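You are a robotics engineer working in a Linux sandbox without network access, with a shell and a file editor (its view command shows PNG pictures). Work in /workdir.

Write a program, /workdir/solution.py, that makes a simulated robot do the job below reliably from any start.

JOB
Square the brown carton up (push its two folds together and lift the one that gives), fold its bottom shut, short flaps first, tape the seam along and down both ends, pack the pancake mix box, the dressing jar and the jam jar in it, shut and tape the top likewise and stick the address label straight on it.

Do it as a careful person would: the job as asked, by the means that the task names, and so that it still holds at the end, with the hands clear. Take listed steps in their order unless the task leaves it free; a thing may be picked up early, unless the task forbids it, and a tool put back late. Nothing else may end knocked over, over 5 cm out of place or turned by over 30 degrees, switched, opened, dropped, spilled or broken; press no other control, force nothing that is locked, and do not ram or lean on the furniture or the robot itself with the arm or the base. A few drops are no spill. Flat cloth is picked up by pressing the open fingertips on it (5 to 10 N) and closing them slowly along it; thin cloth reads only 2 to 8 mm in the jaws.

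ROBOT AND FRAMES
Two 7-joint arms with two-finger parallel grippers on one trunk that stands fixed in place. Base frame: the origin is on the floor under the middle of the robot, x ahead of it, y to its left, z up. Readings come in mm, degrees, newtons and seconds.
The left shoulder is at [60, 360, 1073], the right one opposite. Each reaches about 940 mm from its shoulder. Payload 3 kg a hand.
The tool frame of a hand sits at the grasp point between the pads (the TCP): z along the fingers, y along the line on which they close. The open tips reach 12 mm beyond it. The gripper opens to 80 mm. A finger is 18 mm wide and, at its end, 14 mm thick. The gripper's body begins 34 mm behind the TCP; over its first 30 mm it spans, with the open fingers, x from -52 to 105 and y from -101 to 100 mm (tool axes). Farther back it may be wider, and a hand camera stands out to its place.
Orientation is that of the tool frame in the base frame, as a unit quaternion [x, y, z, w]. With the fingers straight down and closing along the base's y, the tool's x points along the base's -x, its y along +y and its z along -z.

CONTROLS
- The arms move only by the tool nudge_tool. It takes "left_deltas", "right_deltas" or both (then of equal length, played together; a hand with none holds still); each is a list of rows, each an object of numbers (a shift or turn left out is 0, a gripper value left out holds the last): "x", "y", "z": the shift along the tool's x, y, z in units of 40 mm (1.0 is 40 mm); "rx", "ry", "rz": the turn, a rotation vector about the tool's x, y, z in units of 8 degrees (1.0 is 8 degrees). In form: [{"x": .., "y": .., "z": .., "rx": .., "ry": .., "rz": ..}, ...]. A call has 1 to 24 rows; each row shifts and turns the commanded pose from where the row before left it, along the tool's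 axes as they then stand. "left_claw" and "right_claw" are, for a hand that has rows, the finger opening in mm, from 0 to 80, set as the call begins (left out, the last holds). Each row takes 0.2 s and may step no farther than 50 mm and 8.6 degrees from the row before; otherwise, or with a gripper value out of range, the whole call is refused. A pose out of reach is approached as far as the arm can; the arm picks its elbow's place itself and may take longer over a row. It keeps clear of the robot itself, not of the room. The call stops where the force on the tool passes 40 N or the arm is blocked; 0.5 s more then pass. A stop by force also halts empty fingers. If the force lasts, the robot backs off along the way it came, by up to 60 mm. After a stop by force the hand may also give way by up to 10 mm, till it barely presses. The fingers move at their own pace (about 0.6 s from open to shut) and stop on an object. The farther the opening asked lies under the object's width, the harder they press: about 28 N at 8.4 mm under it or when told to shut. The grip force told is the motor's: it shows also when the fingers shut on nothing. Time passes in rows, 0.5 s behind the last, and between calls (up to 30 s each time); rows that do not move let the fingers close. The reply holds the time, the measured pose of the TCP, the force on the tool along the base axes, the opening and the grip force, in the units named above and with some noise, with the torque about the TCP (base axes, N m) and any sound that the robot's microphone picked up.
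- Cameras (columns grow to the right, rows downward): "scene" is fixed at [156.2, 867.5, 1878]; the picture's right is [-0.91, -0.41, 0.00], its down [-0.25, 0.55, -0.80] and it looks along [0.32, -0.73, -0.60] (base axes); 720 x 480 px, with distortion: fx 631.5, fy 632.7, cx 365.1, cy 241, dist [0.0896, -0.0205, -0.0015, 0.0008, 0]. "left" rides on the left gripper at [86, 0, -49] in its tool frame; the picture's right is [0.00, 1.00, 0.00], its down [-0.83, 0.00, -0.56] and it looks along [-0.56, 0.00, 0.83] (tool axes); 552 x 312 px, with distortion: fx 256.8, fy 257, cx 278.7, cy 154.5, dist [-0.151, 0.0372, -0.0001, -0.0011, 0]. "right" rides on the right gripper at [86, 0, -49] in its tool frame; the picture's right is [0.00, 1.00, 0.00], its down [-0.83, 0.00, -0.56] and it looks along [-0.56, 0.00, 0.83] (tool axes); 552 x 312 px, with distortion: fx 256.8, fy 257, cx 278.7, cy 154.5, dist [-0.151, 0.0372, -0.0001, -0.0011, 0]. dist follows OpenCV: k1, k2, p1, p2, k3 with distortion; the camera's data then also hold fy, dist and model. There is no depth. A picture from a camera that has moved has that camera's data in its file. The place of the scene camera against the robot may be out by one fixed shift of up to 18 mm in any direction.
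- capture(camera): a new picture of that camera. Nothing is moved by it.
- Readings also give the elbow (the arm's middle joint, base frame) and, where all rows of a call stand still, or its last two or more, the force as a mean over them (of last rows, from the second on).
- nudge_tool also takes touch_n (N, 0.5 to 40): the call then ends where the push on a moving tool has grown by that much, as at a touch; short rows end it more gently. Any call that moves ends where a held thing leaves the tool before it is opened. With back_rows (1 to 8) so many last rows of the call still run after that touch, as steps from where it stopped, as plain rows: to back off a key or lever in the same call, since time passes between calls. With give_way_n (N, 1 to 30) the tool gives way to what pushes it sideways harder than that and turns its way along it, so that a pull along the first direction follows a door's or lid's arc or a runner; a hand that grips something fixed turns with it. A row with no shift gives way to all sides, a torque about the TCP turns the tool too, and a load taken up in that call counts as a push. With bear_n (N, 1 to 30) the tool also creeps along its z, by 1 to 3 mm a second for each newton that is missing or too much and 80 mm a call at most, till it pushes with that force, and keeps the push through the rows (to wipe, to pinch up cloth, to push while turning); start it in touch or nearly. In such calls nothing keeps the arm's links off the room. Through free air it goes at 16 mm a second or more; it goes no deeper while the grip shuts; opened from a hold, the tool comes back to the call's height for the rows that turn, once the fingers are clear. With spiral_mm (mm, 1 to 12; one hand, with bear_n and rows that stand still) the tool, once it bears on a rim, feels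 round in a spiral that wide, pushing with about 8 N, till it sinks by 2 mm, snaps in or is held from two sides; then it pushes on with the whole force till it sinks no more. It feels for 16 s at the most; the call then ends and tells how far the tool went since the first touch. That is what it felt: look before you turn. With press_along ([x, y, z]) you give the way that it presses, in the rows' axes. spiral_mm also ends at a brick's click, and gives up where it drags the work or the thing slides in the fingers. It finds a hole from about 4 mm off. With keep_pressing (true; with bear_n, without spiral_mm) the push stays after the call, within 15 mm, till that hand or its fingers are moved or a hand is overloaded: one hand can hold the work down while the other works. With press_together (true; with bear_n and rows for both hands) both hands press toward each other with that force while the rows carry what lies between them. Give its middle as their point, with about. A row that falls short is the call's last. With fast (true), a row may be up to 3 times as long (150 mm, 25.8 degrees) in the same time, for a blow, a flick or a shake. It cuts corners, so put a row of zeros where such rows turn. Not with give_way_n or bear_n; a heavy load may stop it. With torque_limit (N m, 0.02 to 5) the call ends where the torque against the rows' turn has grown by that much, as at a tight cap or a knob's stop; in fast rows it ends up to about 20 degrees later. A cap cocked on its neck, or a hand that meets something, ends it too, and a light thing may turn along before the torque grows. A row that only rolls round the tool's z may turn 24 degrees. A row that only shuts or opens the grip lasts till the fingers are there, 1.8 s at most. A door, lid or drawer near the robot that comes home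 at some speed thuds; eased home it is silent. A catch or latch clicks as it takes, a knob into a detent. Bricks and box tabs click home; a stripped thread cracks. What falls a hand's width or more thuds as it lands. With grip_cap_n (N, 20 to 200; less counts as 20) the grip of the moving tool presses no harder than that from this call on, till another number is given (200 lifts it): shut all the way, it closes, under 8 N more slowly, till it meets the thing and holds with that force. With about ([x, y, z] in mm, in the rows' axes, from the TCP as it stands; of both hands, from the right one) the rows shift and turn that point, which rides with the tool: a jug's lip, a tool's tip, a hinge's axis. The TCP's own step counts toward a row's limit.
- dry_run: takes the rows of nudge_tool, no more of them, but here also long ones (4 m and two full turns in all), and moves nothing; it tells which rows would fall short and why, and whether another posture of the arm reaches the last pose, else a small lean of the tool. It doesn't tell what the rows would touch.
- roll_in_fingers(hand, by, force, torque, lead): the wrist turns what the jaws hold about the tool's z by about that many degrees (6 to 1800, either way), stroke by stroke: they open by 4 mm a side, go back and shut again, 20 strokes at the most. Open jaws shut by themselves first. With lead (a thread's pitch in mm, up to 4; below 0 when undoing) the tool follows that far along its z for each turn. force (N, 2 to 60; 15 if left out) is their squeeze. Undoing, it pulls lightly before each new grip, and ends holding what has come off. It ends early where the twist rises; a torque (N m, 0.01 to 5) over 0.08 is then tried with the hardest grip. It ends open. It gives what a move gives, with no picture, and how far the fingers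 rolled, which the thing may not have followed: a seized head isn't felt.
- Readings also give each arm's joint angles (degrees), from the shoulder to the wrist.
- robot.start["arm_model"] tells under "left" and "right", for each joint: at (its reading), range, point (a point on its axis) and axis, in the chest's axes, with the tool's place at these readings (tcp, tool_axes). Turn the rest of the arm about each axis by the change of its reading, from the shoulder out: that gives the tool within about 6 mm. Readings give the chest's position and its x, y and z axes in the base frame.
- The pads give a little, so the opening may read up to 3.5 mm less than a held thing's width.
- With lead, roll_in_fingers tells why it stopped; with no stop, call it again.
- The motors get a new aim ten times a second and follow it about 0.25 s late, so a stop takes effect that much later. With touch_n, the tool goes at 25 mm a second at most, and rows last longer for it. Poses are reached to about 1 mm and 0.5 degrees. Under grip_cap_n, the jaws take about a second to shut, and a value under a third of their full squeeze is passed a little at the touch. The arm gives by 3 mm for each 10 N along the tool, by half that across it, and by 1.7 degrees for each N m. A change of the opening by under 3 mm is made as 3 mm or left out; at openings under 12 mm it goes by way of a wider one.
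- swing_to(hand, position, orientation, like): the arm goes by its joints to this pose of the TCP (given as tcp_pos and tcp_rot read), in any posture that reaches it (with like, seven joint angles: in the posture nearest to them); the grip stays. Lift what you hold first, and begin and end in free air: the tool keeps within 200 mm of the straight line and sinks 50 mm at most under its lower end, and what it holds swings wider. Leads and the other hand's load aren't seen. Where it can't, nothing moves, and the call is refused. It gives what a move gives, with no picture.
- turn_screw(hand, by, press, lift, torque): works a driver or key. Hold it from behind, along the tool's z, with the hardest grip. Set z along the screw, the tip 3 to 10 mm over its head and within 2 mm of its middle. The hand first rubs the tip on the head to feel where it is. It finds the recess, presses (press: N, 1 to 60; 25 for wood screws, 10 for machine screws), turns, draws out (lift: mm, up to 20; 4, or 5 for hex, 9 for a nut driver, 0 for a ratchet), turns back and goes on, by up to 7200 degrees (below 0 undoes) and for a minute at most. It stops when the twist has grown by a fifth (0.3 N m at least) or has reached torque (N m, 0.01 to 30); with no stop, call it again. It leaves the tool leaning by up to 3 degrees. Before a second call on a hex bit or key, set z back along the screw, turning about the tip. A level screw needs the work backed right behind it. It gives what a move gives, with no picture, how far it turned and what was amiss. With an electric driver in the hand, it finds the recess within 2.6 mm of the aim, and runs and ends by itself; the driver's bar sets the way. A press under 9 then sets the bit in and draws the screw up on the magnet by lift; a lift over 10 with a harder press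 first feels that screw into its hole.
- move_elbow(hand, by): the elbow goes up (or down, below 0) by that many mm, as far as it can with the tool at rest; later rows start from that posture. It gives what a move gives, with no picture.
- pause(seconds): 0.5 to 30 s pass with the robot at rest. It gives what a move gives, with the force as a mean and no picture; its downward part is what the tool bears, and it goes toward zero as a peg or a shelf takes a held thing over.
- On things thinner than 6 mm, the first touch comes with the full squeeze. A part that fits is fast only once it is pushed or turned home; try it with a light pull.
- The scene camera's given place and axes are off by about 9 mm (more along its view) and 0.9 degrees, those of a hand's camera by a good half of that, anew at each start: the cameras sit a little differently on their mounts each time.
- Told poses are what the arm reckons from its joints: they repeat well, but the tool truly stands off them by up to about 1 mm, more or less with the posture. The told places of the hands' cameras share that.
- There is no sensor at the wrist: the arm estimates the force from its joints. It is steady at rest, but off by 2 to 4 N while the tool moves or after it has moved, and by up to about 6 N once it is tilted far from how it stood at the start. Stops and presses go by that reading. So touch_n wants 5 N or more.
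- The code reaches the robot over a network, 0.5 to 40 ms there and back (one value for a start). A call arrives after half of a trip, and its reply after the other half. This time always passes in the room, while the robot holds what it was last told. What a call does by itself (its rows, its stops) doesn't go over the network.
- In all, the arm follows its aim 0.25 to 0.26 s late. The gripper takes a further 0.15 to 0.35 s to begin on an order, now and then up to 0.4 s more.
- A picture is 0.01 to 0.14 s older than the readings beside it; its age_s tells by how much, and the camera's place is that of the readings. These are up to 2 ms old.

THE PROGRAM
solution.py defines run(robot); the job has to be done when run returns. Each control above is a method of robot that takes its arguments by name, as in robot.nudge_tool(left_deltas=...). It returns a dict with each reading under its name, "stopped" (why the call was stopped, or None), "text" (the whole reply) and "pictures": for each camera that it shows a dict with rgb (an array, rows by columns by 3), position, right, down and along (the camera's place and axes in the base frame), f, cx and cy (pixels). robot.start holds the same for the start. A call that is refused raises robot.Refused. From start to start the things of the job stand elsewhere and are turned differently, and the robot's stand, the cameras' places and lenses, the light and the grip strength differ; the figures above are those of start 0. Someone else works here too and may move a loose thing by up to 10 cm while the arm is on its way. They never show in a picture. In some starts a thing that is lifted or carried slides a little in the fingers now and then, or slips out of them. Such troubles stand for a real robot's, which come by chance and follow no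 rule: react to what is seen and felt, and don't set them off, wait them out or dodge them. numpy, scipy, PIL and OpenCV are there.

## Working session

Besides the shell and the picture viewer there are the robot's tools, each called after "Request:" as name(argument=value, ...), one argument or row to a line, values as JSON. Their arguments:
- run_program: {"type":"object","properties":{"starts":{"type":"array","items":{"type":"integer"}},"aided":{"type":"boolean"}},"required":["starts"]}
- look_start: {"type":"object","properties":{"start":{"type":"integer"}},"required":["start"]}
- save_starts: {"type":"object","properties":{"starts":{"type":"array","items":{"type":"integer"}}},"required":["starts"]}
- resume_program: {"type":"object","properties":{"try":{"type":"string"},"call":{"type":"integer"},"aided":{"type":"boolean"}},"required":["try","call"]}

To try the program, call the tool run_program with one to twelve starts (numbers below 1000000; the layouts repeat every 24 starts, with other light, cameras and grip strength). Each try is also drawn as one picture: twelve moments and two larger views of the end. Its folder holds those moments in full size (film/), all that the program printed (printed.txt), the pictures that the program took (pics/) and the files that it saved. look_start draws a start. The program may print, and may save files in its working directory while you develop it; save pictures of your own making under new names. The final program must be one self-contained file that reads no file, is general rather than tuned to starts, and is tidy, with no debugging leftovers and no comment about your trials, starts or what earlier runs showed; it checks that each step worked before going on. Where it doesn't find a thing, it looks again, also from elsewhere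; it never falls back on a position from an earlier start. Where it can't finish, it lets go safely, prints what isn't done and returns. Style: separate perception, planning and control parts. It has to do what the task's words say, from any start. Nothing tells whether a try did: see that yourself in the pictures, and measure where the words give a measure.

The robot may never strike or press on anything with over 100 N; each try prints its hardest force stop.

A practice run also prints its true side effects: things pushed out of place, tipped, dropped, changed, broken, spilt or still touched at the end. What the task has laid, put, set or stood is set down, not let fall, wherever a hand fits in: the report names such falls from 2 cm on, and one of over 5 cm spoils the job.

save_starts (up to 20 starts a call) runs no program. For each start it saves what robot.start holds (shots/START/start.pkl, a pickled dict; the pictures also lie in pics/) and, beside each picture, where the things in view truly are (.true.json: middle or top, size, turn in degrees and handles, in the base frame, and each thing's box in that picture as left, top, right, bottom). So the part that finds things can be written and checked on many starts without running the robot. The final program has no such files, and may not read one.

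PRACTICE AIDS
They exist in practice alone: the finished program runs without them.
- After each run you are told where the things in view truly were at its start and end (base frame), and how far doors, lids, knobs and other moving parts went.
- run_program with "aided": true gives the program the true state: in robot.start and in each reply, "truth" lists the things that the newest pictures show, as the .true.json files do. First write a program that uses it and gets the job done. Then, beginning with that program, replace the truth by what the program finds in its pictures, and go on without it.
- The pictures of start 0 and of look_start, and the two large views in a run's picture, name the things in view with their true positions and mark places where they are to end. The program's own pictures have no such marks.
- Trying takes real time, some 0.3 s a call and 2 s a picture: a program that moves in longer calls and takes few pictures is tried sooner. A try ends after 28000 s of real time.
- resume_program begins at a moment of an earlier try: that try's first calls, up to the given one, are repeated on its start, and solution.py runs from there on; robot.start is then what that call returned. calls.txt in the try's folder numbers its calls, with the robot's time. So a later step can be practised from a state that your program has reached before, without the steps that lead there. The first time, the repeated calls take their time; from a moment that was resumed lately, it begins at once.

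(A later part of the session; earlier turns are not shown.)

```bash
cd /workdir; cat src/40_plans.py src/50_body.py
```

```text
# =============================================================================================
# Planning: the paths of the steps
# =============================================================================================

SIDES = {'left': 1, 'right': -1}
LONG_WALLS = {'left': LEFT, 'right': RIGHT}


def by_hand(pairs):
    return {hand: [pair[hand] for pair in pairs] for hand in pairs[0]}


# ---- squaring the carton up

def fold_grip(floor, skew, left_push, right_push):
    """Fingertips in the notches of both folds.  The left hand leans out as the wall rises toward its camera."""
    lean = ramp(skew, (15, 30, 45, 60, 70, 90), (10, 12, 25, 38, 45, 63))
    left_height = max(CARD, 1.5 + 18 * sin(lean), 2 + 61 * sin(lean) - 56 * cos(lean))
    crease = floor.at(0, -LENGTH / 2, CARD)
    left = crease + floor.y * math.sqrt(LENGTH ** 2 - (left_height - CARD) ** 2) + Z * (left_height - CARD)
    right = crease + (Z * sin(skew) - floor.y * cos(skew)) * (WIDTH - right_push)
    return {'left': Pose.touching(left + unit(right - left) * left_push, leaning(-floor.y, lean), TIP_CAMERA_SIDE),
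            'right': Pose.touching(right, leaning(floor.y, 10), TIP_CAMERA_SIDE)}


def fold_approach(floor, skew=2):
    apart = fold_grip(floor, skew, -7, -7)
    return {hand: [pose.raised(110), pose.raised(12), pose] for hand, pose in apart.items()}


def fold_lift(start, goal, first=2):
    """The folds are pushed together and the right one is lifted, while the carton is slid to its goal."""
    pairs = []
    for skew in span(first, 90, 4):
        push = ramp(skew, (6, 15, 30, 45, 70, 78), (8, 6, 4, 3, 3, 1))
        pairs.append(fold_grip(start.toward(goal, ramp(skew, (max(20, first), 86), (0, 1))), skew, push, push))
    return by_hand(pairs + [fold_grip(goal, 90, 1, 4)])


def fold_release(floor):
    pose = fold_grip(floor, 90, 1, 4)['left']
    return [pose.moved(floor.y * 8 - Z * 3), pose.moved(floor.y * 22 - Z * 2), pose.moved(floor.y * 45 + Z * 60),
            pose.moved(floor.y * 60 + Z * 200)]


def fold_arc(floor, first, last):
    """The right fingertips alone carry their fold on, bearing on it so that the carton stays put."""
    return [fold_grip(floor, skew, 0, ramp(skew, (90, 115, 133), (4, 2.5, 1.5)) if last > first else -1)['right']
            for skew in span(first, last, 4)]


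# ---- standing it up

def flap_pinch(carton, aside, camera):
    """A level hand on the edge of the uppermost flap of the lying tube."""
    flap = carton.flap(LEFT)
    pointing = turn(Z, -20) @ -flap.z
    return Pose(flap.at(0, 0, FLAP - 11) + carton.floor().y * aside, axes(pointing, camera * np.cross(Z, pointing)))


def standing_up(carton, place):
    """The carton's poses from lying to standing on its flaps at a place."""
    floor, poses = carton.floor(), []
    swivel = wrap(place.yaw - floor.yaw + 90, 180)
    swivel += 180 if swivel < 0 else 0
    for share in np.linspace(0, 1, 13):
        tip = 90 * ramp(share, (0, 0.7), (0, 1))
        under = (WIDTH / 2 + CARD) * cos(tip) + ON_FLAPS * sin(tip)
        middle = floor.p + (place.p - floor.p) * share + Z * (under + 25)
        poses.append(Pose(middle, turn(Z, swivel * ramp(share, (0.1, 1), (0, 1))) @ turn(floor.y, tip) @ carton.pose.R))
    return poses + [poses[-1].raised(-19), poses[-1].raised(-26.5)]


# ---- folding the flaps

def short_fold(carton, wall, angle, press):
    """The shut right fingertips ride on the free edge of a short flap."""
    inward = -carton.wall(wall).y
    edge = carton.flap(wall, min(angle, 90)).at(0, CARD / 2, FLAP) + carton.pose.y * 15 - inward * 6
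    sunk = press + 56 * math.tan(math.radians(max(0, angle - 90)))
    return Pose.touching(edge - Z * sunk, leaning(carton.pose.y, 28), TIP_FAR_SIDE)


def short_folding(carton, wall):
    first = carton.upper[wall]
    touch = short_fold(carton, wall, first, 0)
    fold = [short_fold(carton, wall, angle, ramp(angle, (0, 20, 45, 90), (6, 4.5, 2, 0.5)))
            for angle in span(first, 110, 5)]
    back = [short_fold(carton, wall, angle, -2) for angle in span(100, 40, 10)]
    return [touch.raised(35), touch.raised(4)], fold, back + [back[-1].raised(40)]


def short_hold(carton):
    """The open right fingertips hold both short flaps down."""
    return Pose.touching(carton.pose.at(0, 15, SHORT_HINGE + CARD / 2 - 0.5), leaning(carton.pose.y, 28), TIP_FAR_SIDE)


def long_fold(carton, hand, angle, press):
    """Shut fingertips ride on the free edge of a long flap; the left ones keep clear of the holding hand."""
    along, out, back = (-85, 35, 35) if hand == 'left' else (25, 30, 5)
    box, wall = carton.pose, LONG_WALLS[hand]
    pointing = -Z - carton.wall(wall).y * math.tan(math.radians(out)) + box.x * math.tan(math.radians(back))
    edge = carton.flap(wall, angle).at(0, CARD / 2, FLAP) + box.x * along
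    return Pose.touching(edge - Z * press, axes(pointing, -box.x), TIP_CAMERA_SIDE)


def long_folding(carton, hand, first, last):
    return [long_fold(carton, hand, angle, ramp(angle, (-30, 0, 20, 45, 90), (3, 4.5, 5.5, 2.5, 0)))
            for angle in span(first, last, 5)]


def seam_press(carton, depth=7):
    """The left fingertips astride the seam, at its near end."""
    lid = carton.lid()
    return Pose.touching(lid.at(-82, 0, -depth), leaning(-lid.x, -35), TIP_CAMERA_SIDE)


def side_press(carton, depth=9):
    """The left fingertips on the left flap, beside the gun's track."""
    lid = carton.lid()
    return Pose.touching(lid.at(20, 52, -depth), leaning(lid.y, -45), TIP_CAMERA_SIDE)


# ---- turning it over

def wall_press(middle, side, angle, cone, press):
    """Fingertips on a long wall; the wrist points toward the robot at angle 0 and straight up at 90."""
    outward = side * middle.y
    wrist = outward * sin(cone) + (Z * sin(angle) - middle.x * cos(angle)) * cos(cone)
    return Pose.touching(middle.p + outward * (WIDTH / 2 + CARD - press), axes(-wrist, outward), TIP_FAR_SIDE)


def squeeze(middle, turned, press):
    """The left fingertips are a pivot; the open right ones turn the carton about it."""
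    return {'left': wall_press(middle, 1, 75, 50, press), 'right': wall_press(middle, -1, 35 + turned, 45, press)}


def quarter_turn(start, goal, below, beside):
    """Both hands' poses for a quarter turn; the carton reaches below and beside the pivot by so much."""
    pairs = [squeeze(start, 0, 4), squeeze(start.raised(12), 0, 4)]
    for turned in span(0, 90, 7.5):
        height = start.p[2] - below + below * cos(turned) + beside * sin(turned) + 14
        pairs.append(squeeze(start.toward(goal, turned / 90).at_height(height), turned, 4))
    return by_hand(pairs + [squeeze(goal.raised(5), 90, 4), squeeze(goal.raised(-0.5), 90, 4)])


def turning_over(carton, site):
    """The carton's middle before and after each of two quarter turns, and the hands' paths for them."""
    end, regrip = LENGTH / 2 + CARD, 10
    halfway, last = site.moved(site.x * 15).raised(end), site.raised(ON_BOTTOM + regrip)
    again = halfway.moved(-site.x * regrip)
    return [(carton.pose, halfway, quarter_turn(carton.pose, halfway, ON_FLAPS, end)),
            (again, last, quarter_turn(again, last, end, ON_BOTTOM + regrip))]


# ---- opening the top out for packing

def flap_push(flap, R, reach, face):
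    """The fingertips' nearest edge on a flap's inner (-1) or outer (+1) face."""
    tip = min((TIP_CAMERA_SIDE, TIP_FAR_SIDE), key=lambda tip: face * (R @ tip) @ flap.y)
    return Pose.touching(flap.at(0, face * CARD / 2, reach), R, tip)


def long_spread(carton, angle):
    lean = ramp(-angle, (0, 40, 90), (22, 20, 8))
    return {hand: flap_push(carton.flap(wall, angle), leaning(carton.wall(wall).y, -lean), 63, -1)
            for hand, wall in LONG_WALLS.items()}


def long_gather(carton, angle, lean=35):
    """The fingers lift the spread long flaps by their edges, then push on their outer faces."""
    poses = {}
    for hand, wall in LONG_WALLS.items():
        flap, R = carton.flap(wall, angle), leaning(carton.wall(wall).y, -lean)
        poses[hand] = (Pose.touching(flap.at(0, CARD / 2, FLAP), R, TIP_FAR_SIDE - 14 * Z) if angle < -lean
                       else Pose.touching(flap.at(0, CARD / 2, FLAP - 14), R, TIP_FAR_SIDE))
    return poses


# ---- taping

GUN_HOLD = Pose(GUN_GRIP, axes(-Z, -X))


def gun_pose(lid, along, height, pitch):
    """The gun with its roller's middle at this place over the seam, its handle raised by pitch."""
    forward, up = lid.x * cos(pitch) - Z * sin(pitch), lid.x * sin(pitch) + Z * cos(pitch)
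    return Pose.touching(lid.at(along, 0, height), np.column_stack([forward, up, np.cross(forward, up)]), GUN_ROLLER)


def tape_track(bite=4.5, down=56):
    """Stretches of (along, height, pitch) of the roller: up the far end, along the seam, down the near end."""
    end, gap = LENGTH / 2 + CARD, ROLLER_RADIUS - bite
    far = [(end + gap, height, 95) for height in span(-down, 0, 10)]
    far += [(end + ramp(a, (0, 90), (gap, 11)) * cos(a), ramp(a, (0, 90), (gap, 11)) * sin(a), 95 - a * 20 / 90)
            for a in span(15, 90, 15)]
    top = [(along, 11, ramp(along, (-end, end), (35, 75))) for along in span(end, -end, 12)]
    near = [(-end - ramp(a, (0, 90), (11, gap)) * sin(a), ramp(a, (0, 90), (11, gap)) * cos(a), 35 - a * 50 / 90)
            for a in span(10, 90, 10)]
    near += [(-end - gap, height, -15) for height in span(-8, -down, 10)]
    return far, top, near


def cutting_track(down=56):
    """The roller backs off the near end and the handle rises, till the blade faces the wall."""
    return [(-135, -down, pitch) for pitch in span(-15, 55, 7)]


# ---- labelling

LABEL_ASIDE = -36        # from the seam
LABEL_BALLS = np.array([(x, 0, z, radius) for x in (-20, 20) for z, radius in ((50, 22), (85, 36))], float)


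def label_hold(frame, point, pitch, camera):
    """A hand that points along the frame's x and down by pitch, closing in the upright plane."""
    return Pose(point, axes(frame.x * cos(pitch) - Z * sin(pitch), camera * frame.y))


def label_peeling(feeder, camera):
    pinch = label_hold(feeder, feeder.outer(LABEL_END + (6, 0, 13)), 37, camera)
    lifts = ((0, 10), (8, 30), (25, 60), (45, 90), (50, 130))
    return [pinch.backed(45), pinch] + [pinch.moved(feeder.x * ahead + Z * up) for ahead, up in lifts]


def label_laying(lid, camera):
    """The hanging label's far end is set on a long flap, and the hand comes down in an arc round it."""
    end = lid.at(LABEL_LENGTH / 2, LABEL_ASIDE, 0)
    arc = [label_hold(lid, end + 106 * (Z * sin(angle) - lid.x * cos(angle)), 45, camera) for angle in span(55, 12.5, 5)]
    return [arc[0].raised(50)] + arc


def label_dab(lid, along, depth):
    return Pose.touching(lid.at(along, LABEL_ASIDE, -depth), leaning(-lid.x, 0), 12 * Z)


# ---- taking things

def good_grasp(name, place, camera_side, lean):
    """The fingertips near the top of a good, which leaves the hand high above it."""
    height, aside = (PANCAKE_SIZE[2] - (5 if lean else 0), 0) if name == PANCAKE else (JAR_HEIGHT - 1, -lean / 5)
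    return Pose(place.at(0, 0, height) + camera_side * aside, leaning(camera_side, lean))


def hub_press(gun, shoulder, camera, aside, depth):
    """The fingertips on the near half of the gun's roll, leaning as much as the reach asks for."""
    hub = gun.outer(GUN_HUB)
    outward = level(hub - shoulder)
    lean = ramp(np.linalg.norm(outward), (800, 880, 910), (12, 30, 42))
    return Pose.touching(hub - unit(outward) * 20 - Z * depth, leaning(turn(Z, aside) @ outward * camera, camera * lean),
                         TIP_FAR_SIDE if camera > 0 else TIP_CAMERA_SIDE)


def flat_press(floor, depth):
    """The open fingertips on the middle of the flat carton."""
    return Pose.touching(floor.at(0, -WIDTH / 2, 12 - depth), leaning(-floor.x, 0), 12 * Z)


def riding(pose, places):
    """The poses of a hand that goes with a thing through these places; it has this pose at the first."""
    hold = places[0].inverse() @ pose
    return [place @ hold for place in places]


def load_balls(name, hold):
    """Small balls all over a thing that is held; hold is the tool's pose in the thing's frame."""
    points = hold.inner(np.vstack([solid.surface(55) for solid in SHAPES[name]]))
    return np.column_stack([points, np.full(len(points), 4.0)])


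# ---- looking

CAMERA_PLACE, CAMERA_SLANT = vec(86, 0, -49), 34
SURVEY_VIEWS = ((-60, -280, -25), (-20, -20, 5), (-80, 240, 40),              # the target on the table, and the azimuth
                (60, -330, 0), (60, 330, 55), (-120, 0, 25), (0, -200, 30), (0, 200, 15))
CALIBRATING_VIEWS = ((170, 8, 340), (85, 24, 400), (0, 0, 280), (-80, 24, 340))              # azimuth, slant, distance
OTHER_VIEWS = ((0, 0, 0), (-20, 5, 30), (20, 5, 0), (-45, 10, 0), (45, 10, 0), (0, 15, 130), (-20, 25, 60), (-80, 0, 0), (80, 0, 0))


def viewpoint(target, azimuth, slant, distance):
    """The hand's pose whose camera looks at a target along azimuth, slanting so far from straight down."""
    sight = heading(azimuth) * sin(slant) - Z * cos(slant)
    return Pose.touching(target - sight * distance, leaning(-heading(azimuth), CAMERA_SLANT - slant), CAMERA_PLACE)


# =============================================================================================
# Control: moving the arms
# =============================================================================================

class Body:
    """The robot's readings and its plain moves."""

    def __init__(self, robot):
        self.robot = robot
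        self.reading = dict(robot.start)
        self.aim = {hand: self.pose(hand) for hand in HANDS}
        self.sounds = []

    def ask(self, control, **arguments):
        try:
            reply = getattr(self.robot, control)(**arguments)
        except self.robot.Refused as refusal:
            raise Trouble('the robot refused: %s' % refusal) from refusal
        self.reading.update(reply)
        self.sounds += [word for word in ('rip', 'snap', 'thud') for line in reply['text'].split('\n')
                        if line.startswith('heard') for _ in range(line.count(word))]
        return reply

    def pose(self, hand):
        *axis, w = self.reading[hand + '_tcp_rot']
        size = np.linalg.norm(axis) + 1e-12
        return Pose(self.reading[hand + '_tcp_pos'], from_rotvec(np.array(axis) / size * 2 * math.atan2(size, w)))

    def force(self, hand):
        return np.array(self.reading[hand + '_contact_force'], float)

    def joints(self, hand):
        return np.array([self.reading[hand + '_joint angles']], float)

    def opening(self, hand):
        return self.reading[hand + '_width']

    @staticmethod
    def rows(start, path):
        rows = []
        for before, after in zip([start] + path, path):
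            change = before.inverse() @ after
            values = np.concatenate([change.p / 40, np.degrees(to_rotvec(change.R)) / 8])
            rows.append(dict(zip(('x', 'y', 'z', 'rx', 'ry', 'rz'), values.tolist())))
        return rows

    def move(self, paths, step=45, swivel=8, claws=None, slack=15, **options):
        """Takes the hands through equally long lists of poses.  Returns whether a touch ended the move."""
        hands = list(paths)
        filled = dict(zip(hands, subdivide([[self.aim[hand]] + list(paths[hand]) for hand in hands], step, swivel)))
        openings = {hand + '_claw': float(width) for hand, width in (claws or {}).items()}
        for first in range(0, len(filled[hands[0]]), 24):
            parts = {hand: filled[hand][first:first + 24] for hand in hands}
            deltas = {hand + '_deltas': self.rows(self.aim[hand], parts[hand]) for hand in hands}
            reply = self.ask('nudge_tool', **deltas, **openings, **options)
            short = [hand for hand in hands if self.pose(hand).distance_to(parts[hand][-1]) > slack
                     or self.pose(hand).angle_to(parts[hand][-1]) > 8]
            for hand in hands:
                self.aim[hand] = self.pose(hand) if reply['stopped'] or hand in short else parts[hand][-1]
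            if reply['stopped'] and 'touch_n' in options:
                return True
            if reply['stopped'] or short:
                raise Trouble(reply['stopped'] or 'the %s hand fell short' % short[0])
        return False

    def go(self, hand, *path, claw=None, **options):
        return self.move({hand: path}, claws=None if claw is None else {hand: claw}, **options)

    def grip(self, hand, width):
        self.ask('nudge_tool', **{hand + '_deltas': [{}], hand + '_claw': float(width)})
        return self.opening(hand)

    def picture(self, hand):
        return self.ask('capture', camera=hand)['pictures'][hand]

    def rest(self, seconds=0.5):
        self.ask('pause', seconds=seconds)

    def swing(self, hand, pose, posture):
        """Takes an arm to a posture.  Returns whether the robot would."""
        spin = to_rotvec(pose.R)
        angle = np.linalg.norm(spin) + 1e-12
        quaternion = (spin / angle * math.sin(angle / 2)).tolist() + [math.cos(angle / 2)]
        try:
            reply = self.ask('swing_to', hand=hand, position=pose.p.tolist(), orientation=quaternion, like=posture.tolist())
        except Trouble:
            return False
        self.aim[hand] = self.pose(hand)
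        if reply['stopped']:
            raise Trouble(reply['stopped'])
        return True

    def falls_short(self, hand, path):
        """Whether the robot itself expects this hand to fall short somewhere on a path."""
        rows = self.rows(self.aim[hand], list(path)[:24])
        try:
            return 'fall short' in self.robot.dry_run(**{hand + '_deltas': rows})['text']
        except self.robot.Refused:
            return False


class Mover:
    """Brings a hand through free air to where a path begins, in a posture that can follow the path."""

    def __init__(self, body, room):
        self.body, self.room = body, room
        chest = Pose(body.reading['chest position'], np.array(body.reading['chest axes'], float).T)
        self.arms = {hand: Arm(body.reading['arm_model'][hand], chest) for hand in HANDS}
        self.loads = {hand: NO_LOAD for hand in HANDS}

    def other_arm(self, hand):
        return self.arms[OTHER[hand]].balls(self.body.joints(OTHER[hand]), self.loads[OTHER[hand]])

    def reach(self, hand, path, handled=(), claw=None, step=45, beside=None, later=()):
        """Goes to path[0], if need be by way of the parking place.

        The rest of the path may touch the things in handled.  It has to pass the other arm, or the balls beside.
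        The poses in later come after it, once the other arm has moved."""
        if claw is not None and abs(claw - self.body.opening(hand)) > 3:
            self.body.grip(hand, claw)
        solids, beside = self.room.solids(*handled), beside or self.other_arm(hand)

        def rate(q):
            rating = self.arms[hand].rate(q, path, solids, self.carried(hand), beside)
            return np.minimum(rating, self.arms[hand].rate(q, [*path, *later], solids, self.carried(hand))) if later else rating
        if not self.travel(hand, path[0], rate, step):
            possible = rate(self.arms[hand].postures(path[0])).max(initial=0) > 0
            if not (possible and self.park(hand, step) and self.travel(hand, path[0], rate, step)):
                raise Trouble('the %s hand finds no way there' % hand)

    def park(self, hand, step=45):
        """Takes a hand out of the way, with its arm in a plain posture."""
        def rate(q):
            return 40 - np.abs(q[:, [2, 4]]).max(axis=1) / 2
        return self.travel(hand, PARKS[hand], lambda q: np.maximum(rate(q), 1), step)

    def carried(self, hand):
        return np.vstack([self.loads[hand], finger_balls(self.body.opening(hand))])

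    def travel(self, hand, goal, rate, step):
        """Takes the best route to a pose.  Returns whether there was one."""
        body = self.body
        routes = Routes(self.arms[hand], body.joints(hand), body.aim[hand], self.room.solids(), self.carried(hand), self.other_arm(hand))
        for before, posture, after in routes.toward(goal, rate):
            if posture is None and body.falls_short(hand, after):
                continue
            if posture is not None:
                body.go(hand, *before, step=step)
                if not body.swing(hand, after[0], posture):
                    continue
            body.go(hand, *after, step=step)
            return True
        return False

    def reach_both(self, paths, handled, claws):
        """Brings both hands to where their paths begin, in postures that leave room for each other."""
        paths = {hand: paths[hand][:1] + filled for hand, filled in zip(paths, subdivide(list(paths.values()), *STRIDE))}
        left, right = self.arms['left'], self.arms['right']
        postures = left.postures(paths['left'][0])
        ratings = left.rate(postures, paths['left'], self.room.solids(*handled))
        if ratings.max(initial=0) <= 0:
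            raise Trouble('the left hand cannot reach there')
        likely = postures[[np.argmax(ratings - np.abs(postures - self.body.joints('left')).max(axis=1) / 20)]]
        self.reach('right', paths['right'], handled, claws['right'], beside=left.sweep(likely, paths['left']))
        self.reach('left', paths['left'], handled, claws['left'], beside=right.sweep(self.body.joints('right'), paths['right']))
```

```bash
cd /workdir; cat src/45_choices.py dev/harness.py dev/see.py
```

```text
# =============================================================================================
# Planning: where to work and how to take things
# =============================================================================================

BEST_SITE = vec(648, -215, 0)          # where both hands reach all of the carton best
FOLD_OFFSET = (-20, -110, 0)           # where the carton is squared up, from there
PARKS = {'left': Pose((400, 230, 1100), DOWN), 'right': Pose((430, -520, 1100), DOWN)}
UPRIGHT_REACH = 790                    # from the shoulder, with the fingers straight down
OUTLINES = {name: np.vstack([solid.surface(30) for solid in SHAPES[name]]) for name in (*GOODS, GUN)}
PACKING_LEANS = {PANCAKE: 15, DRESSING: -14, JAM: -14}
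SHIFTING_LEANS = (0, -14, 14, -28, 28)
CARRYING_HEIGHTS = (16, JAR_HEIGHT + 14, 2 * ON_BOTTOM + FLAP + 14)
SLOTS = {PANCAKE: 0, DRESSING: 60, JAM: -60}      # along the carton


def between(first, last, count=8):
    return [first.toward(last, share) for share in np.linspace(0, 1, count + 1)]


def hand_balls(poses, opening=0):
    balls = np.vstack([HAND_BALLS, finger_balls(opening)])
    return np.vstack([np.column_stack([pose.outer(balls[:, :3]), balls[:, 3]]) for pose in poses])


def ball_room(balls, solids):
    return float(clearance(balls[:, :3], solids, balls[:, 3]))


def hand_room(poses, solids, opening=0):
    return ball_room(hand_balls(poses, opening), solids)


def gap(name, place, solids):
    return float(clearance(place.outer(OUTLINES[name]), solids))


class Planner:
    """Chooses places and grasps that suit the room and the arms."""

    def __init__(self, arms, room):
        self.arms, self.room = arms, room

    def on_table(self, points):
        """How far inside the table's edges the outermost of these points is."""
        inside = vec(TABLE_DEPTH, TABLE_WIDTH) / 2 - np.abs(self.room.places[TABLE].inner(points)[..., :2])
        return float(inside.min())

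    def out_from(self, hand, point):
        return level(point - self.arms[hand].shoulder)

    def best(self, paths, *handled, hand='right', opening=0):
        """The path that the arm can follow best."""
        solids, best = self.room.solids(*handled), (0, None)
        for path in paths:
            rating = self.arms[hand].best_rating(path, solids, finger_balls(opening))
            if rating > best[0]:
                best = rating, path
            if rating >= Routes.GOOD + 4:
                break
        if best[1] is None:
            raise Trouble('the %s hand cannot reach there' % hand)
        return best[1]

    @staticmethod
    def slide(name, start, goal, solids):
        """The places through which a thing slides to a goal without meeting these solids, or None."""
        least = min(10, *(gap(name, place, solids) - 2 for place in (start, goal)))
        middle, across = start.toward(goal, 0.5), np.cross(Z, unit(goal.p - start.p + 1e-6 * X))
        for bend in (0, -20, 20, -40, 40, -70, 70):
            way = between(start, middle.moved(across * bend), 4)[:-1] + between(middle.moved(across * bend), goal, 4)
            if clearance(np.vstack([place.outer(OUTLINES[name]) for place in way]), solids) >= least:
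                return way
        return None

    # ---- the places of the carton

    def site(self):
        """Where the carton is to stand: as near the best place as the table allows."""
        table = self.room.places[TABLE]
        corners = block((-LENGTH / 2, LENGTH / 2), (-WIDTH / 2, WIDTH / 2), (0, 0)).corners()
        site = Pose(BEST_SITE).at_height(table.p[2])
        return site.moved(table.x * max(0, -TABLE_DEPTH / 2 - table.inner(site.outer(corners))[:, 0].min()))

    def fold_goal(self):
        site = self.site()
        goal = site @ Pose(FOLD_OFFSET)
        return goal.moved(self.room.places[TABLE].x * max(0, 10 - self.on_table(goal.outer([(-40, -105, 0), (-40, 105, 0)]))))

    def fold_room(self, floor):
        """How much room the hands have at the folds of the flat carton; below 0 it cannot be squared there."""
        poses = fold_grip(floor, 2, -7, -7)
        fixed = self.obstacles(CARTON, *GOODS)
        return min(hand_room(poses.values(), fixed, 30) - 5,
                   830 - np.linalg.norm(self.out_from('left', poses['left'].p)),
                   self.on_table(floor.outer([(0, -LENGTH / 2, 0), (0, LENGTH / 2, 0)])) - 25,
                   25 - abs(floor.yaw))

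    def fold_start(self):
        """Where to slide the flat carton so that both hands get at its folds."""
        now, goal = self.room.carton.floor(), self.fold_goal()
        fixed = self.room.solids(CARTON, TABLE, *GOODS)
        outline = now.inner(np.vstack([solid.surface(60) for solid in self.room.carton.solids()]))
        places = [Pose.upright(goal.at(ahead, aside, 0), yaw) for ahead in range(-30, 91, 15) for aside in range(50, 231, 15)
                  for yaw in np.clip(now.yaw + vec(0, -10, 10, -20), -15, 15)]
        places.sort(key=lambda place: 2 * (place.p - goal.p) @ goal.y + place.distance_to(now) + 3 * place.angle_to(now))
        least = min(5, clearance(now.outer(outline), fixed) - 1)
        for place in places:
            if self.fold_room(place) >= 12 and all(clearance(pose.outer(outline), fixed) >= least for pose in between(now, place)):
                return place
        raise Trouble('there is no room to square the carton up')

    def working_space(self, flat=None):
        """Balls that fill what the carton and the hands sweep low over the table; flat is where the flat carton is slid."""
        site, now = self.site(), self.room.carton
        standing, upright = Carton(site.raised(ON_FLAPS)), Carton(site.raised(ON_BOTTOM))
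        cartons, poses = [now] + [upright.changed(upper=(angle, 0, angle, 0)) for angle in (-100, -135)], []
        if flat is not None:
            goal = self.fold_goal()
            cartons += [Carton.lying(pose, 2) for pose in between(now.floor(), flat, 4)]
            cartons += [Carton.lying(pose, skew) for pose, skew in zip(between(flat, goal, 3), (20, 40, 65, 90))]
            cartons += [Carton(pose) for pose in standing_up(cartons[-1], site)[::2]]
            poses += fold_approach(flat)['left'] + fold_lift(flat, goal)['left'][::2] + fold_release(goal)
        if flat is not None or now.pose.p[2] > upright.pose.p[2] + 20:
            cartons += [Carton(site.moved(site.x * ahead).raised(ON_BOTTOM), lower=SHUT) for ahead in (-30, 30)]
            for first, last, paths in turning_over(standing if flat is not None else now, site):
                poses += paths['left'][::2] + [squeeze(first, 0, -25)['left'], squeeze(last, 90, -20)['left']]
        poses += [long_spread(upright, angle)['left'] for angle in (-100, -135)]
        poses += [gun_pose(standing.lid(), *stop) @ GUN_HOLD for stop in tape_track()[0][:2]]
        points = np.vstack([solid.surface(40) for carton in cartons for solid in carton.solids()])
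        balls = np.vstack([hand_balls(poses, 30), np.column_stack([points, np.full(len(points), 6.0)])])
        return balls[balls[:, 2] - balls[:, 3] < site.p[2] + JAR_HEIGHT + 25]

    # ---- the goods

    def reaches(self, hand, pose, spare=0):
        """Whether a grasp is within the arm's reach, which grows as the hand leans toward its shoulder."""
        outward = self.out_from(hand, pose.p)
        return np.linalg.norm(outward) + spare < UPRIGHT_REACH + 165 * (pose.z @ unit(outward))

    def grasps(self, hand, name, place, leans, solids, spare=0):
        """The grasps of a good at a place that are within reach and clear of these solids, with so much to spare."""
        inward = bearing(-self.out_from(hand, place.p))
        sides = [place.yaw, place.yaw + 180] if name == PANCAKE else [inward + by for by in range(-180, 180, 30)]
        sides.sort(key=lambda side: abs(wrap(side - inward)))
        for lean, side in itertools.product(leans, sides):
            grasp = good_grasp(name, place, heading(side), lean)
            if self.reaches(hand, grasp, spare) and hand_room([grasp, grasp.raised(40), grasp.raised(90)], solids, 76) > 2 + spare / 2:
                yield grasp

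    def obstacles(self, *but):
        return [solid for solid in self.room.solids(*but) if not solid.support]

    def in_way(self, name, place, space, margin=6):
        return ball_room(space, [solid.placed(place) for solid in SHAPES[name]]) < margin

    def at_its_turn(self, name):
        """What will stand round a good when it is to be packed."""
        carton = self.room.carton if self.room.carton.lower == SHUT else Carton(self.site().raised(ON_BOTTOM), lower=SHUT)
        if carton.upper[LEFT] > -30:
            carton = carton.changed(upper=(-68, 0, -68, 0))
        return self.obstacles(CARTON, *GOODS[:GOODS.index(name) + 1]) + carton.solids()

    def packable(self, name, place, spare=0):
        """Whether the right hand will be able to take a good at this place as it has to for packing."""
        return any(self.grasps('right', name, place, [PACKING_LEANS[name]], self.at_its_turn(name), spare))

    def takeable(self, name, place, spare=0):
        """Whether a hand will be able to take a good at this place in some way."""
        solids = self.at_its_turn(name)
        return any(any(self.grasps(hand, name, place, SHIFTING_LEANS, solids, spare)) for hand in HANDS)

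    def spare_places(self, name):
        """Free places on the table for a good, the nearest first.  The right side is needed till the carton is upright."""
        table, now = self.room.places[TABLE], self.room.places[name]
        others = self.obstacles(name)
        spots = np.array([table.at(x, y, 0) for x in np.arange(-TABLE_DEPTH / 2, TABLE_DEPTH / 2, 15)
                          for y in np.arange(-TABLE_WIDTH / 4, TABLE_WIDTH / 2, 15)])
        spots = spots[(clearance(spots[:, None] + 8 * Z, others) > 45) & ((spots[:, 1] > BEST_SITE[1]) | (self.room.carton.lower == SHUT))]
        places = [Pose.upright(spot, now.yaw + by) for spot in spots for by in ((0, -30, 30, -60, 60, 90) if name == PANCAKE else (0,))]
        places.sort(key=lambda place: place.distance_to(now) + abs(wrap(place.yaw - now.yaw)))
        return (place for place in places if self.on_table(place.outer(OUTLINES[name])) > 10 and gap(name, place, others) > 24)

    def shifting(self, name, *wishes):
        """The hand and path that take a good to the nearest place that meets the first wish that can be met.

        The path begins above the good, goes down to it and ends with the good set down."""
        now, solids = self.room.places[name], self.obstacles(name)
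        grasps = [(hand, grasp) for lean in SHIFTING_LEANS for hand in ('right', 'left')
                  for grasp in self.grasps(hand, name, now, [lean], solids)]
        for wish in wishes if grasps else ():
            tried = []
            for place in self.spare_places(name):
                if len(tried) > 30 or any(place.distance_to(old) + place.angle_to(old) < 25 for old in tried) or not wish(place):
                    continue
                tried.append(place)
                ways = (self.slide(name, now.raised(height), place.raised(height), solids) for height in CARRYING_HEIGHTS)
                way = next(filter(None, ways), None)
                for hand, grasp in grasps if way else ():
                    path = [grasp.raised(90)] + riding(grasp, [now] + way + [place])
                    if (self.reaches(hand, path[-1]) and hand_room(path[1:] + [path[-1].raised(45)], solids, 66) > 2
                            and self.arms[hand].best_rating(path, self.room.solids(name), finger_balls(70)) > 4):
                        return hand, path
        raise Trouble('the %s cannot be set aside' % name)

    def clearing(self, name, space):
        """The shift that takes a good out of the working space, if possible to where it can be packed from."""
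        def aside(place):
            return not self.in_way(name, place, space, 16)

        return self.shifting(name, lambda place: aside(place) and self.packable(name, place, 8),
                             lambda place: aside(place) and self.takeable(name, place, 8), aside)

    def fetching(self, name, space):
        """The shift that takes a good to where it can be packed from."""
        now = self.room.places[name]
        return self.shifting(name, lambda place: place.distance_to(now) > 20 and not self.in_way(name, place, space)
                             and self.packable(name, place, 14))

    def freeing(self, name, blocked, space):
        """The shift that takes a good away from another one, which the hands do not get at."""
        near = [solid.placed(self.room.places[blocked]) for solid in SHAPES[blocked]]
        least = gap(name, self.room.places[name], near) + 45
        return self.shifting(name, lambda place: gap(name, place, near) > least and not self.in_way(name, place, space))

    def packing(self, name):
        """The path that puts a good in the open carton.

        The pancake box goes in the middle, where the hand's body just fits lengthwise; it passes the flaps askew."""
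        box = self.room.carton.pose
        slot = box @ Pose((SLOTS[name], 0, 2 * CARD - ON_BOTTOM))
        sides = [box.y, -box.y] if name == PANCAKE else [-box.x * np.sign(SLOTS[name])]
        rim = box.at(0, 0, LONG_HINGE)[2]
        clear = rim + FLAP + 12 + (PANCAKE_SIZE[2] if name == PANCAKE else JAR_HEIGHT)

        def paths():
            lean, others = PACKING_LEANS[name], self.obstacles(name)
            for grasp in self.grasps('right', name, self.room.places[name], [lean], others):
                for side, askew in itertools.product(sides, (35, -35) if name == PANCAKE else (0,)):
                    put, entry = (good_grasp(name, slot, turn(Z, by) @ side, lean) for by in (0, askew))
                    lowering = [entry.at_height(rim + 25), put.at_height(rim + 5), put]
                    for crossing in crossings(grasp.at_height(clear), entry.at_height(clear)):
                        yield [grasp.raised(90), grasp] + crossing + lowering
        return 'right', self.best(paths(), name, CARTON, opening=70)

    # ---- the tape gun

    def grip_room(self, gun):
        """How much room the hand has at the gun's handle; below 0 it cannot take the gun there."""
        grip = gun @ GUN_HOLD
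        fixed = self.obstacles(GUN)
        return min(hand_room([grip, grip.raised(60)], fixed, 50) - 2, UPRIGHT_REACH + 15 - np.linalg.norm(self.out_from('right', grip.p)))

    def gun_slide(self, goal):
        return self.slide(GUN, self.room.places[GUN], goal, self.room.solids(GUN, TABLE))

    def gun_fetching(self):
        """The gun's slide to the nearest place where its handle can be taken."""
        now, others = self.room.places[GUN], self.room.solids(GUN, TABLE)
        hub = Pose(GUN_HUB * (1, 1, 0))
        places = [(now @ hub).moved(vec(ahead, aside, 0)) @ Pose.upright((0, 0, 0), yaw) @ hub.inverse()
                  for ahead in range(-220, 1, 12) for aside in range(-36, 220, 12) for yaw in (0, -10, 10, -20, 20, 30)]
        places.sort(key=lambda place: place.distance_to(now) + 3 * place.angle_to(now))
        for room in (14, 8, 3):
            for place in places:
                if (np.linalg.norm(self.out_from('right', place.outer(GUN_GRIP))) < UPRIGHT_REACH + 15 - room
                        and self.grip_room(place) >= room and gap(GUN, place, others) >= room):
                    way = self.gun_slide(place)
                    if way and any(self.gun_presses(way)):
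                        return way
        raise Trouble('there is no room to take the tape gun')

    def gun_presses(self, way):
        """The hand's paths for a slide of the gun that leave it room: above it, touching it, then pressed on it all the way."""
        far = max((way[0], way[-1]), key=lambda place: np.linalg.norm(self.out_from('right', place.outer(GUN_HUB))))
        fixed = self.obstacles(GUN)
        for aside, camera in itertools.product((0, -20, 20, -40, 40), (-1, 1)):
            path = riding(hub_press(far, self.arms['right'].shoulder, camera, aside, 7), [far] + way)[1:]
            if hand_room(path, fixed, 44) > 2:
                yield [path[0].raised(70), path[0].raised(11)] + path + [path[-1].raised(50)]

    def gun_dragging(self, way):
        return 'right', self.best(self.gun_presses(way), GUN, opening=44)


import time, json, pickle, traceback
np.set_printoptions(precision=1, suppress=True, linewidth=200)
_print = print
def print(*a):
    with open('log.txt', 'a') as f: _print(*a, file=f)
    if a and a[0] in ('FAIL', 'DONE'): _print(*a)
TRUE_NAMES = {GUN: 'red tape gun', LABEL: 'address label'}
pk = lambda P: P and (P.p, P.R)
def packed_room(room):
    c = room.carton
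    return dict(places={k: pk(v) for k, v in room.places.items()}, centred=1, carton=c and dict(pose=pk(c.pose), upper=c.upper, lower=c.lower, skew=c.skew))
class Logger(Eyes):
    def attach(s, job):
        s.job, s.T, s.n, s.tally, s.calls = job, {}, 0, '', 0; b = job.body; ask = b.ask
        def asked(control, **k):
            rep = ask(control, **k); s.calls += 1
            if rep.get('pictures'): s.T = {t['name']: t for t in rep.get('truth', [])}
            if rep['stopped'] and 'touch_n' not in k: print('    stopped', str(rep['stopped'])[:90])
            if 'thud' in rep['text']: print('    THUD t%.0f' % rep['clock'])
            return rep
        b.ask = asked
    def report(s, name, thing, views, shown, agreeing): s.tally += ' %s %d/%d' % (name[:4], agreeing.sum(), np.sum(shown))
    def keep(s, kind, name, views, prior):
        s.n += 1; j = s.job
        vs = [{**{k: v for k, v in view.items() if k != 'rgb'}, 'png': cv2.imencode('.png', view['rgb'])[1]} for view in views]
        pickle.dump(dict(kind=kind, name=name, views=vs, prior=prior, after=packed_room(s.room), truth=s.T, mount=pk(s.mounts['right']), home=pk(j.gun_home), holding=j.holding,
                         tool=pk(j.body.pose('right')), opening=j.body.opening('right'), clock=j.body.reading['clock']), open('look%03d.pkl' % s.n, 'wb'))
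        out = '  %3d t%.0f' % (s.n, j.body.reading['clock']); return out
    def off(s, name):
        t, P = s.T.get(TRUE_NAMES.get(name, name)), s.room.places.get(name)
        if not t or not P: return ''
        return 'err(%.1f %.1f %.1f)%s' % (*(P.p[:2] - t['centre'][:2]), 0 if 'jar' in name else wrap(P.yaw - t['yaw'], 90), ' TILT %s' % t['tilt'] if t['tilt'] else '')
    def carton_off(s):
        c = s.room.carton; F = [t for n, t in s.T.items() if n.endswith('flap') and 'pivot' in t]; W = [t for n, t in s.T.items() if n.endswith('wall')]
        if not F: return ''
        keys = [(k, e) for k in range(4) for e in (1, -1)]; H = np.array([c.flap(k, end=e).p for k, e in keys]); idx = [np.linalg.norm(H - t['pivot'], axis=1).argmin() for t in F]
        d = np.mean([H[i] - t['pivot'] for t, i in zip(F, idx)], axis=0); up = {keys[i][0]: t['now'] for t, i in zip(F, idx) if keys[i][1] > 0}
        return 'err%s true %s%s' % (d, ' '.join('%.0f' % up[k] if k in up else '-' for k in range(4)) if c.stands() else '', ' skew %.1f' % (180 - W[0]['now'] if 'back' in W[0]['name'] else W[0]['now']) if W else '')
    def survey(s, views):
        s.tally = ''; prior = packed_room(s.room); ok = Eyes.survey(s, views)
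        print(s.keep('survey', None, views, prior) if not ok else ' ', 'survey', len(views), ok, s.tally); return ok
    def calibrate(s, views):
        s.tally = ''; prior = packed_room(s.room); Eyes.calibrate(s, views); m = s.mounts['right']
        print(s.keep('calibrate', None, views, prior), len(views), s.tally, 'mount', m.p, np.degrees(to_rotvec(m.R)), *['%s %s %.0f' % (n[:4], P.p[:2], P.yaw) for n, P in s.room.places.items()])
    def moved(s, prior, but):
        return ' '.join('GLANCE %s %s' % (n, P.p[:2] - prior['places'][n][0][:2]) for n, P in s.room.places.items() if n != but and np.abs(P.p - prior['places'][n][0]).max() > 1)
    def locate(s, name, view, *a):
        s.tally = ''; prior = packed_room(s.room); ok = Eyes.locate(s, name, view, *a); P = s.room.places[name]; by = np.linalg.norm(P.p - prior['places'][name][0])
        print(s.keep('locate', name, [view], prior), view['hand'][0], '' if ok else 'MISS', s.tally, P.p[:2], round(P.yaw), s.off(name), 'BY %.0f' % by if by > 8 else '', s.moved(prior, name)); return ok
    def inspect(s, view):
        s.tally = ''; prior = packed_room(s.room); ok = Eyes.inspect(s, view); c = s.room.carton; P = c.pose if c.stands() else c.floor(); by = np.linalg.norm(c.pose.p - prior['carton']['pose'][0])
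        print(s.keep('inspect', None, [view], prior), '' if ok else 'MISS', s.tally, P.p[:2], '%.1f' % P.yaw, np.round(c.upper).astype(int) if c.stands() else '', '%.1f' % c.skew, s.carton_off(), 'BY %.0f' % by if by > 8 else '', s.moved(prior, None)); return ok
def dev_job(robot, resume=None):
    job = Job(robot); job.eyes = Logger(job.room); job.eyes.attach(job); b = job.body
    if resume:
        b.rest(); b.aim = {h: b.pose(h) for h in HANDS}; d = resume['after']; c = d['carton']
        job.room.places.update({n: Pose(*P) for n, P in d['places'].items()}); job.room.carton = Carton(Pose(*c['pose']), c['upper'], c['lower'], c['skew'])
        job.eyes.mounts['right'] = Pose(*resume['mount']); job.gun_home = resume['home'] and Pose(*resume['home']); job.holding = resume['holding']
    return job
def st(job, tag=''):
    b = job.body; print(tag, 't%.0f' % b.reading['clock'], *[f"{h[0].upper()} {b.pose(h).p} F{b.force(h)} w{b.opening(h)}" for h in HANDS])
def snap(job, tag):
    b = job.body; F = [b.force(h) for h in HANDS]; view = job.picture(); e = job.eyes; t = e.T.get('red tape gun' if 'right' in job.taken else 'address label')
    print(e.keep('snap', tag, [view], None), tag, *F, b.opening('right'), 'rips %d snaps %d' % (b.sounds.count('rip'), b.sounds.count('snap')), t and (b.pose('right').inner(t['centre']), t['tilt']))
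def note(_, e):
    print('  TROUBLE', e, [(f.name, f.lineno) for f in traceback.extract_tb(e.__traceback__)[1:] if f.name not in ('go', 'move', 'expect')])
def steps(job, first=0, last=99):
    for k, (task, step) in list(enumerate(job.steps()))[first:last + 1]:
        print('==', k, step.__name__, round(job.body.reading['clock']), 'call', job.eyes.calls)
        try: complaint = job.attempt(step)
        except Exception as e: complaint = traceback.format_exc()
        if complaint: print('FAIL', complaint); st(job); job.body.picture('scene'); return
    if last > 90: job.let_go(); print('DONE', round(job.body.reading['clock']))
"""offline perception tests on saved looks"""
import sys, glob, pickle, time
exec(compile(''.join(open(f).read() for f in sorted(glob.glob('/workdir/src/*.py'))), '/workdir/tmp/all.py', 'exec'))
open('/workdir/tmp/all.py', 'w').write(''.join(open(f).read() for f in sorted(glob.glob('/workdir/src/*.py'))))
np.set_printoptions(precision=1, suppress=True, linewidth=200)
def look(f):
    d = pickle.load(open(f, 'rb'))
    for v in d['views']:
        v['rgb'] = cv2.imdecode(v['png'], 1); v.setdefault('hand', 'right')
        if 'hiding' not in v:
            T = Pose(*d['tool']); b = finger_balls(d['opening']); v['hiding'] = np.column_stack([T.outer(b[:, :3]), b[:, 3]])
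    return d
def state(s):
    r = Room(); r.places.update({n: Pose(*P) for n, P in s['places'].items()}); c = s['carton']
    r.carton = c and Carton(Pose(*c['pose']), c['upper'], c['lower'], c['skew'])
    if c and not s.get('centred') and not r.carton.stands(): r.carton = Carton.lying(r.carton.changed(skew=90).floor(), c['skew'])
    return r
class Spy(Eyes):
    log = []; ims = []
    def report(s, name, thing, views, shown, agreeing):
        s.log.append('%s %d/%d' % (name[:4], agreeing.sum(), np.sum(shown))); s.last = name, thing, views, shown, agreeing
    def draw(s, Z=2, only=None):
        name, thing, views, shown, agreeing = s.last; out = []
        o = thing if isinstance(thing, Outline) else s.outline(name, thing)
        for k, v in enumerate(views):
            im = cv2.resize(np.clip(v.rgb * 135 * (0.6 + 0.4 * v.clear[..., None]), 0, 255).astype(np.uint8)[:, :, ::-1], None, fx=Z, fy=Z, interpolation=cv2.INTER_CUBIC)
            for p, a in zip(v.project(o.points[shown[k]]), agreeing[k][shown[k]]):
                cv2.circle(im, tuple(np.round(((p + .5) * Z - .5) * 16).astype(int)), 16, (0, 255, 0) if a else (255, 0, 0), -1, cv2.LINE_AA, 4)
            out.append(im)
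        return out
def mont(ims, cols, f='/workdir/tmp/m.png'):
    ims = ims + [ims[0] * 0] * (-len(ims) % cols); cv2.imwrite(f, np.vstack([np.hstack(ims[i:i + cols]) for i in range(0, len(ims), cols)]))
def err(a, b, name=''):
    if isinstance(a, Carton):
        e = a.pose.p[:2] - b.pose.p[:2]; y = math.degrees(to_rotvec(a.pose.R @ b.pose.R.T)[2])
        return '(%.1f %.1f %.1f)' % (*e, y) + (' flaps %s skew %.1f' % (np.array(a.upper) - b.upper, a.skew) if a.skew > 10 else '')
    return '(%.1f %.1f %.1f)' % (*(a.p - b.p)[:2], 0 if 'jar' in name else wrap(a.yaw - b.yaw, 180 if name == PANCAKE else 360))
def true_state(d):
    r = state(d['after']); T = d['truth']
    for n in (*GOODS, GUN, FEEDER, LEAFLET):
        t = T.get({GUN: 'red tape gun'}.get(n, n))
        if t: r.places[n] = Pose.upright((*t['centre'][:2], 740), t['yaw'] + 90 * (n in (FEEDER, LEAFLET)))
    r.places[TABLE] = Pose((792, -331, 740)); return r
def calibrated(run, verbose=True):
    d = next(d for d in map(look, sorted(glob.glob(run + '/look*.pkl'))[:3]) if d['kind'] == 'calibrate'); true = true_state(d); e = Spy(Room()); e.log = []
    t = time.time(); ok = e.survey(d['views'][:3]); t1 = time.time()
    show = lambda: print('  ', *['%s%s' % (n[:4], err(P, true.places[n], n)) for n, P in e.room.places.items()], e.room.carton and err(e.room.carton, true.carton))
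    if verbose: print(run[-11:], ok, *e.log); show()
    if ok: e.calibrate(d['views'])
    if verbose: show(); m = e.mounts['right']; print('   mount', m.p, np.round(np.degrees(to_rotvec(m.R)), 2).tolist(), e.log[-1], 'cpu %.1f %.1f' % (t1 - t, time.time() - t1))
    return e
def replay(e,files,ims=None,kinds=('locate','inspect')):
    for f in files:
        d=look(f)
        if d['kind'] not in kinds: continue
        e.room=state(d['prior']); tr=state(d['after']); t=time.time(); e.log=[]
        for r in (e.room,tr): r.places[TABLE]=Pose((792,-331,740))
        if d['kind']=='locate':
            ok=e.locate(d['name'],d['views'][0]); out=err(e.room.places[d['name']],tr.places[d['name']],d['name'])
        else: ok=e.inspect(d['views'][0]); out=err(e.room.carton,tr.carton)
        print(f[14:17],f[-7:-4],d['views'][0]['hand'][0],'' if ok else 'MISS',*e.log,out,'%.1fs'%(time.time()-t))
        if ims is not None and d['kind']=='inspect': ims+=e.draw(1.5)
```

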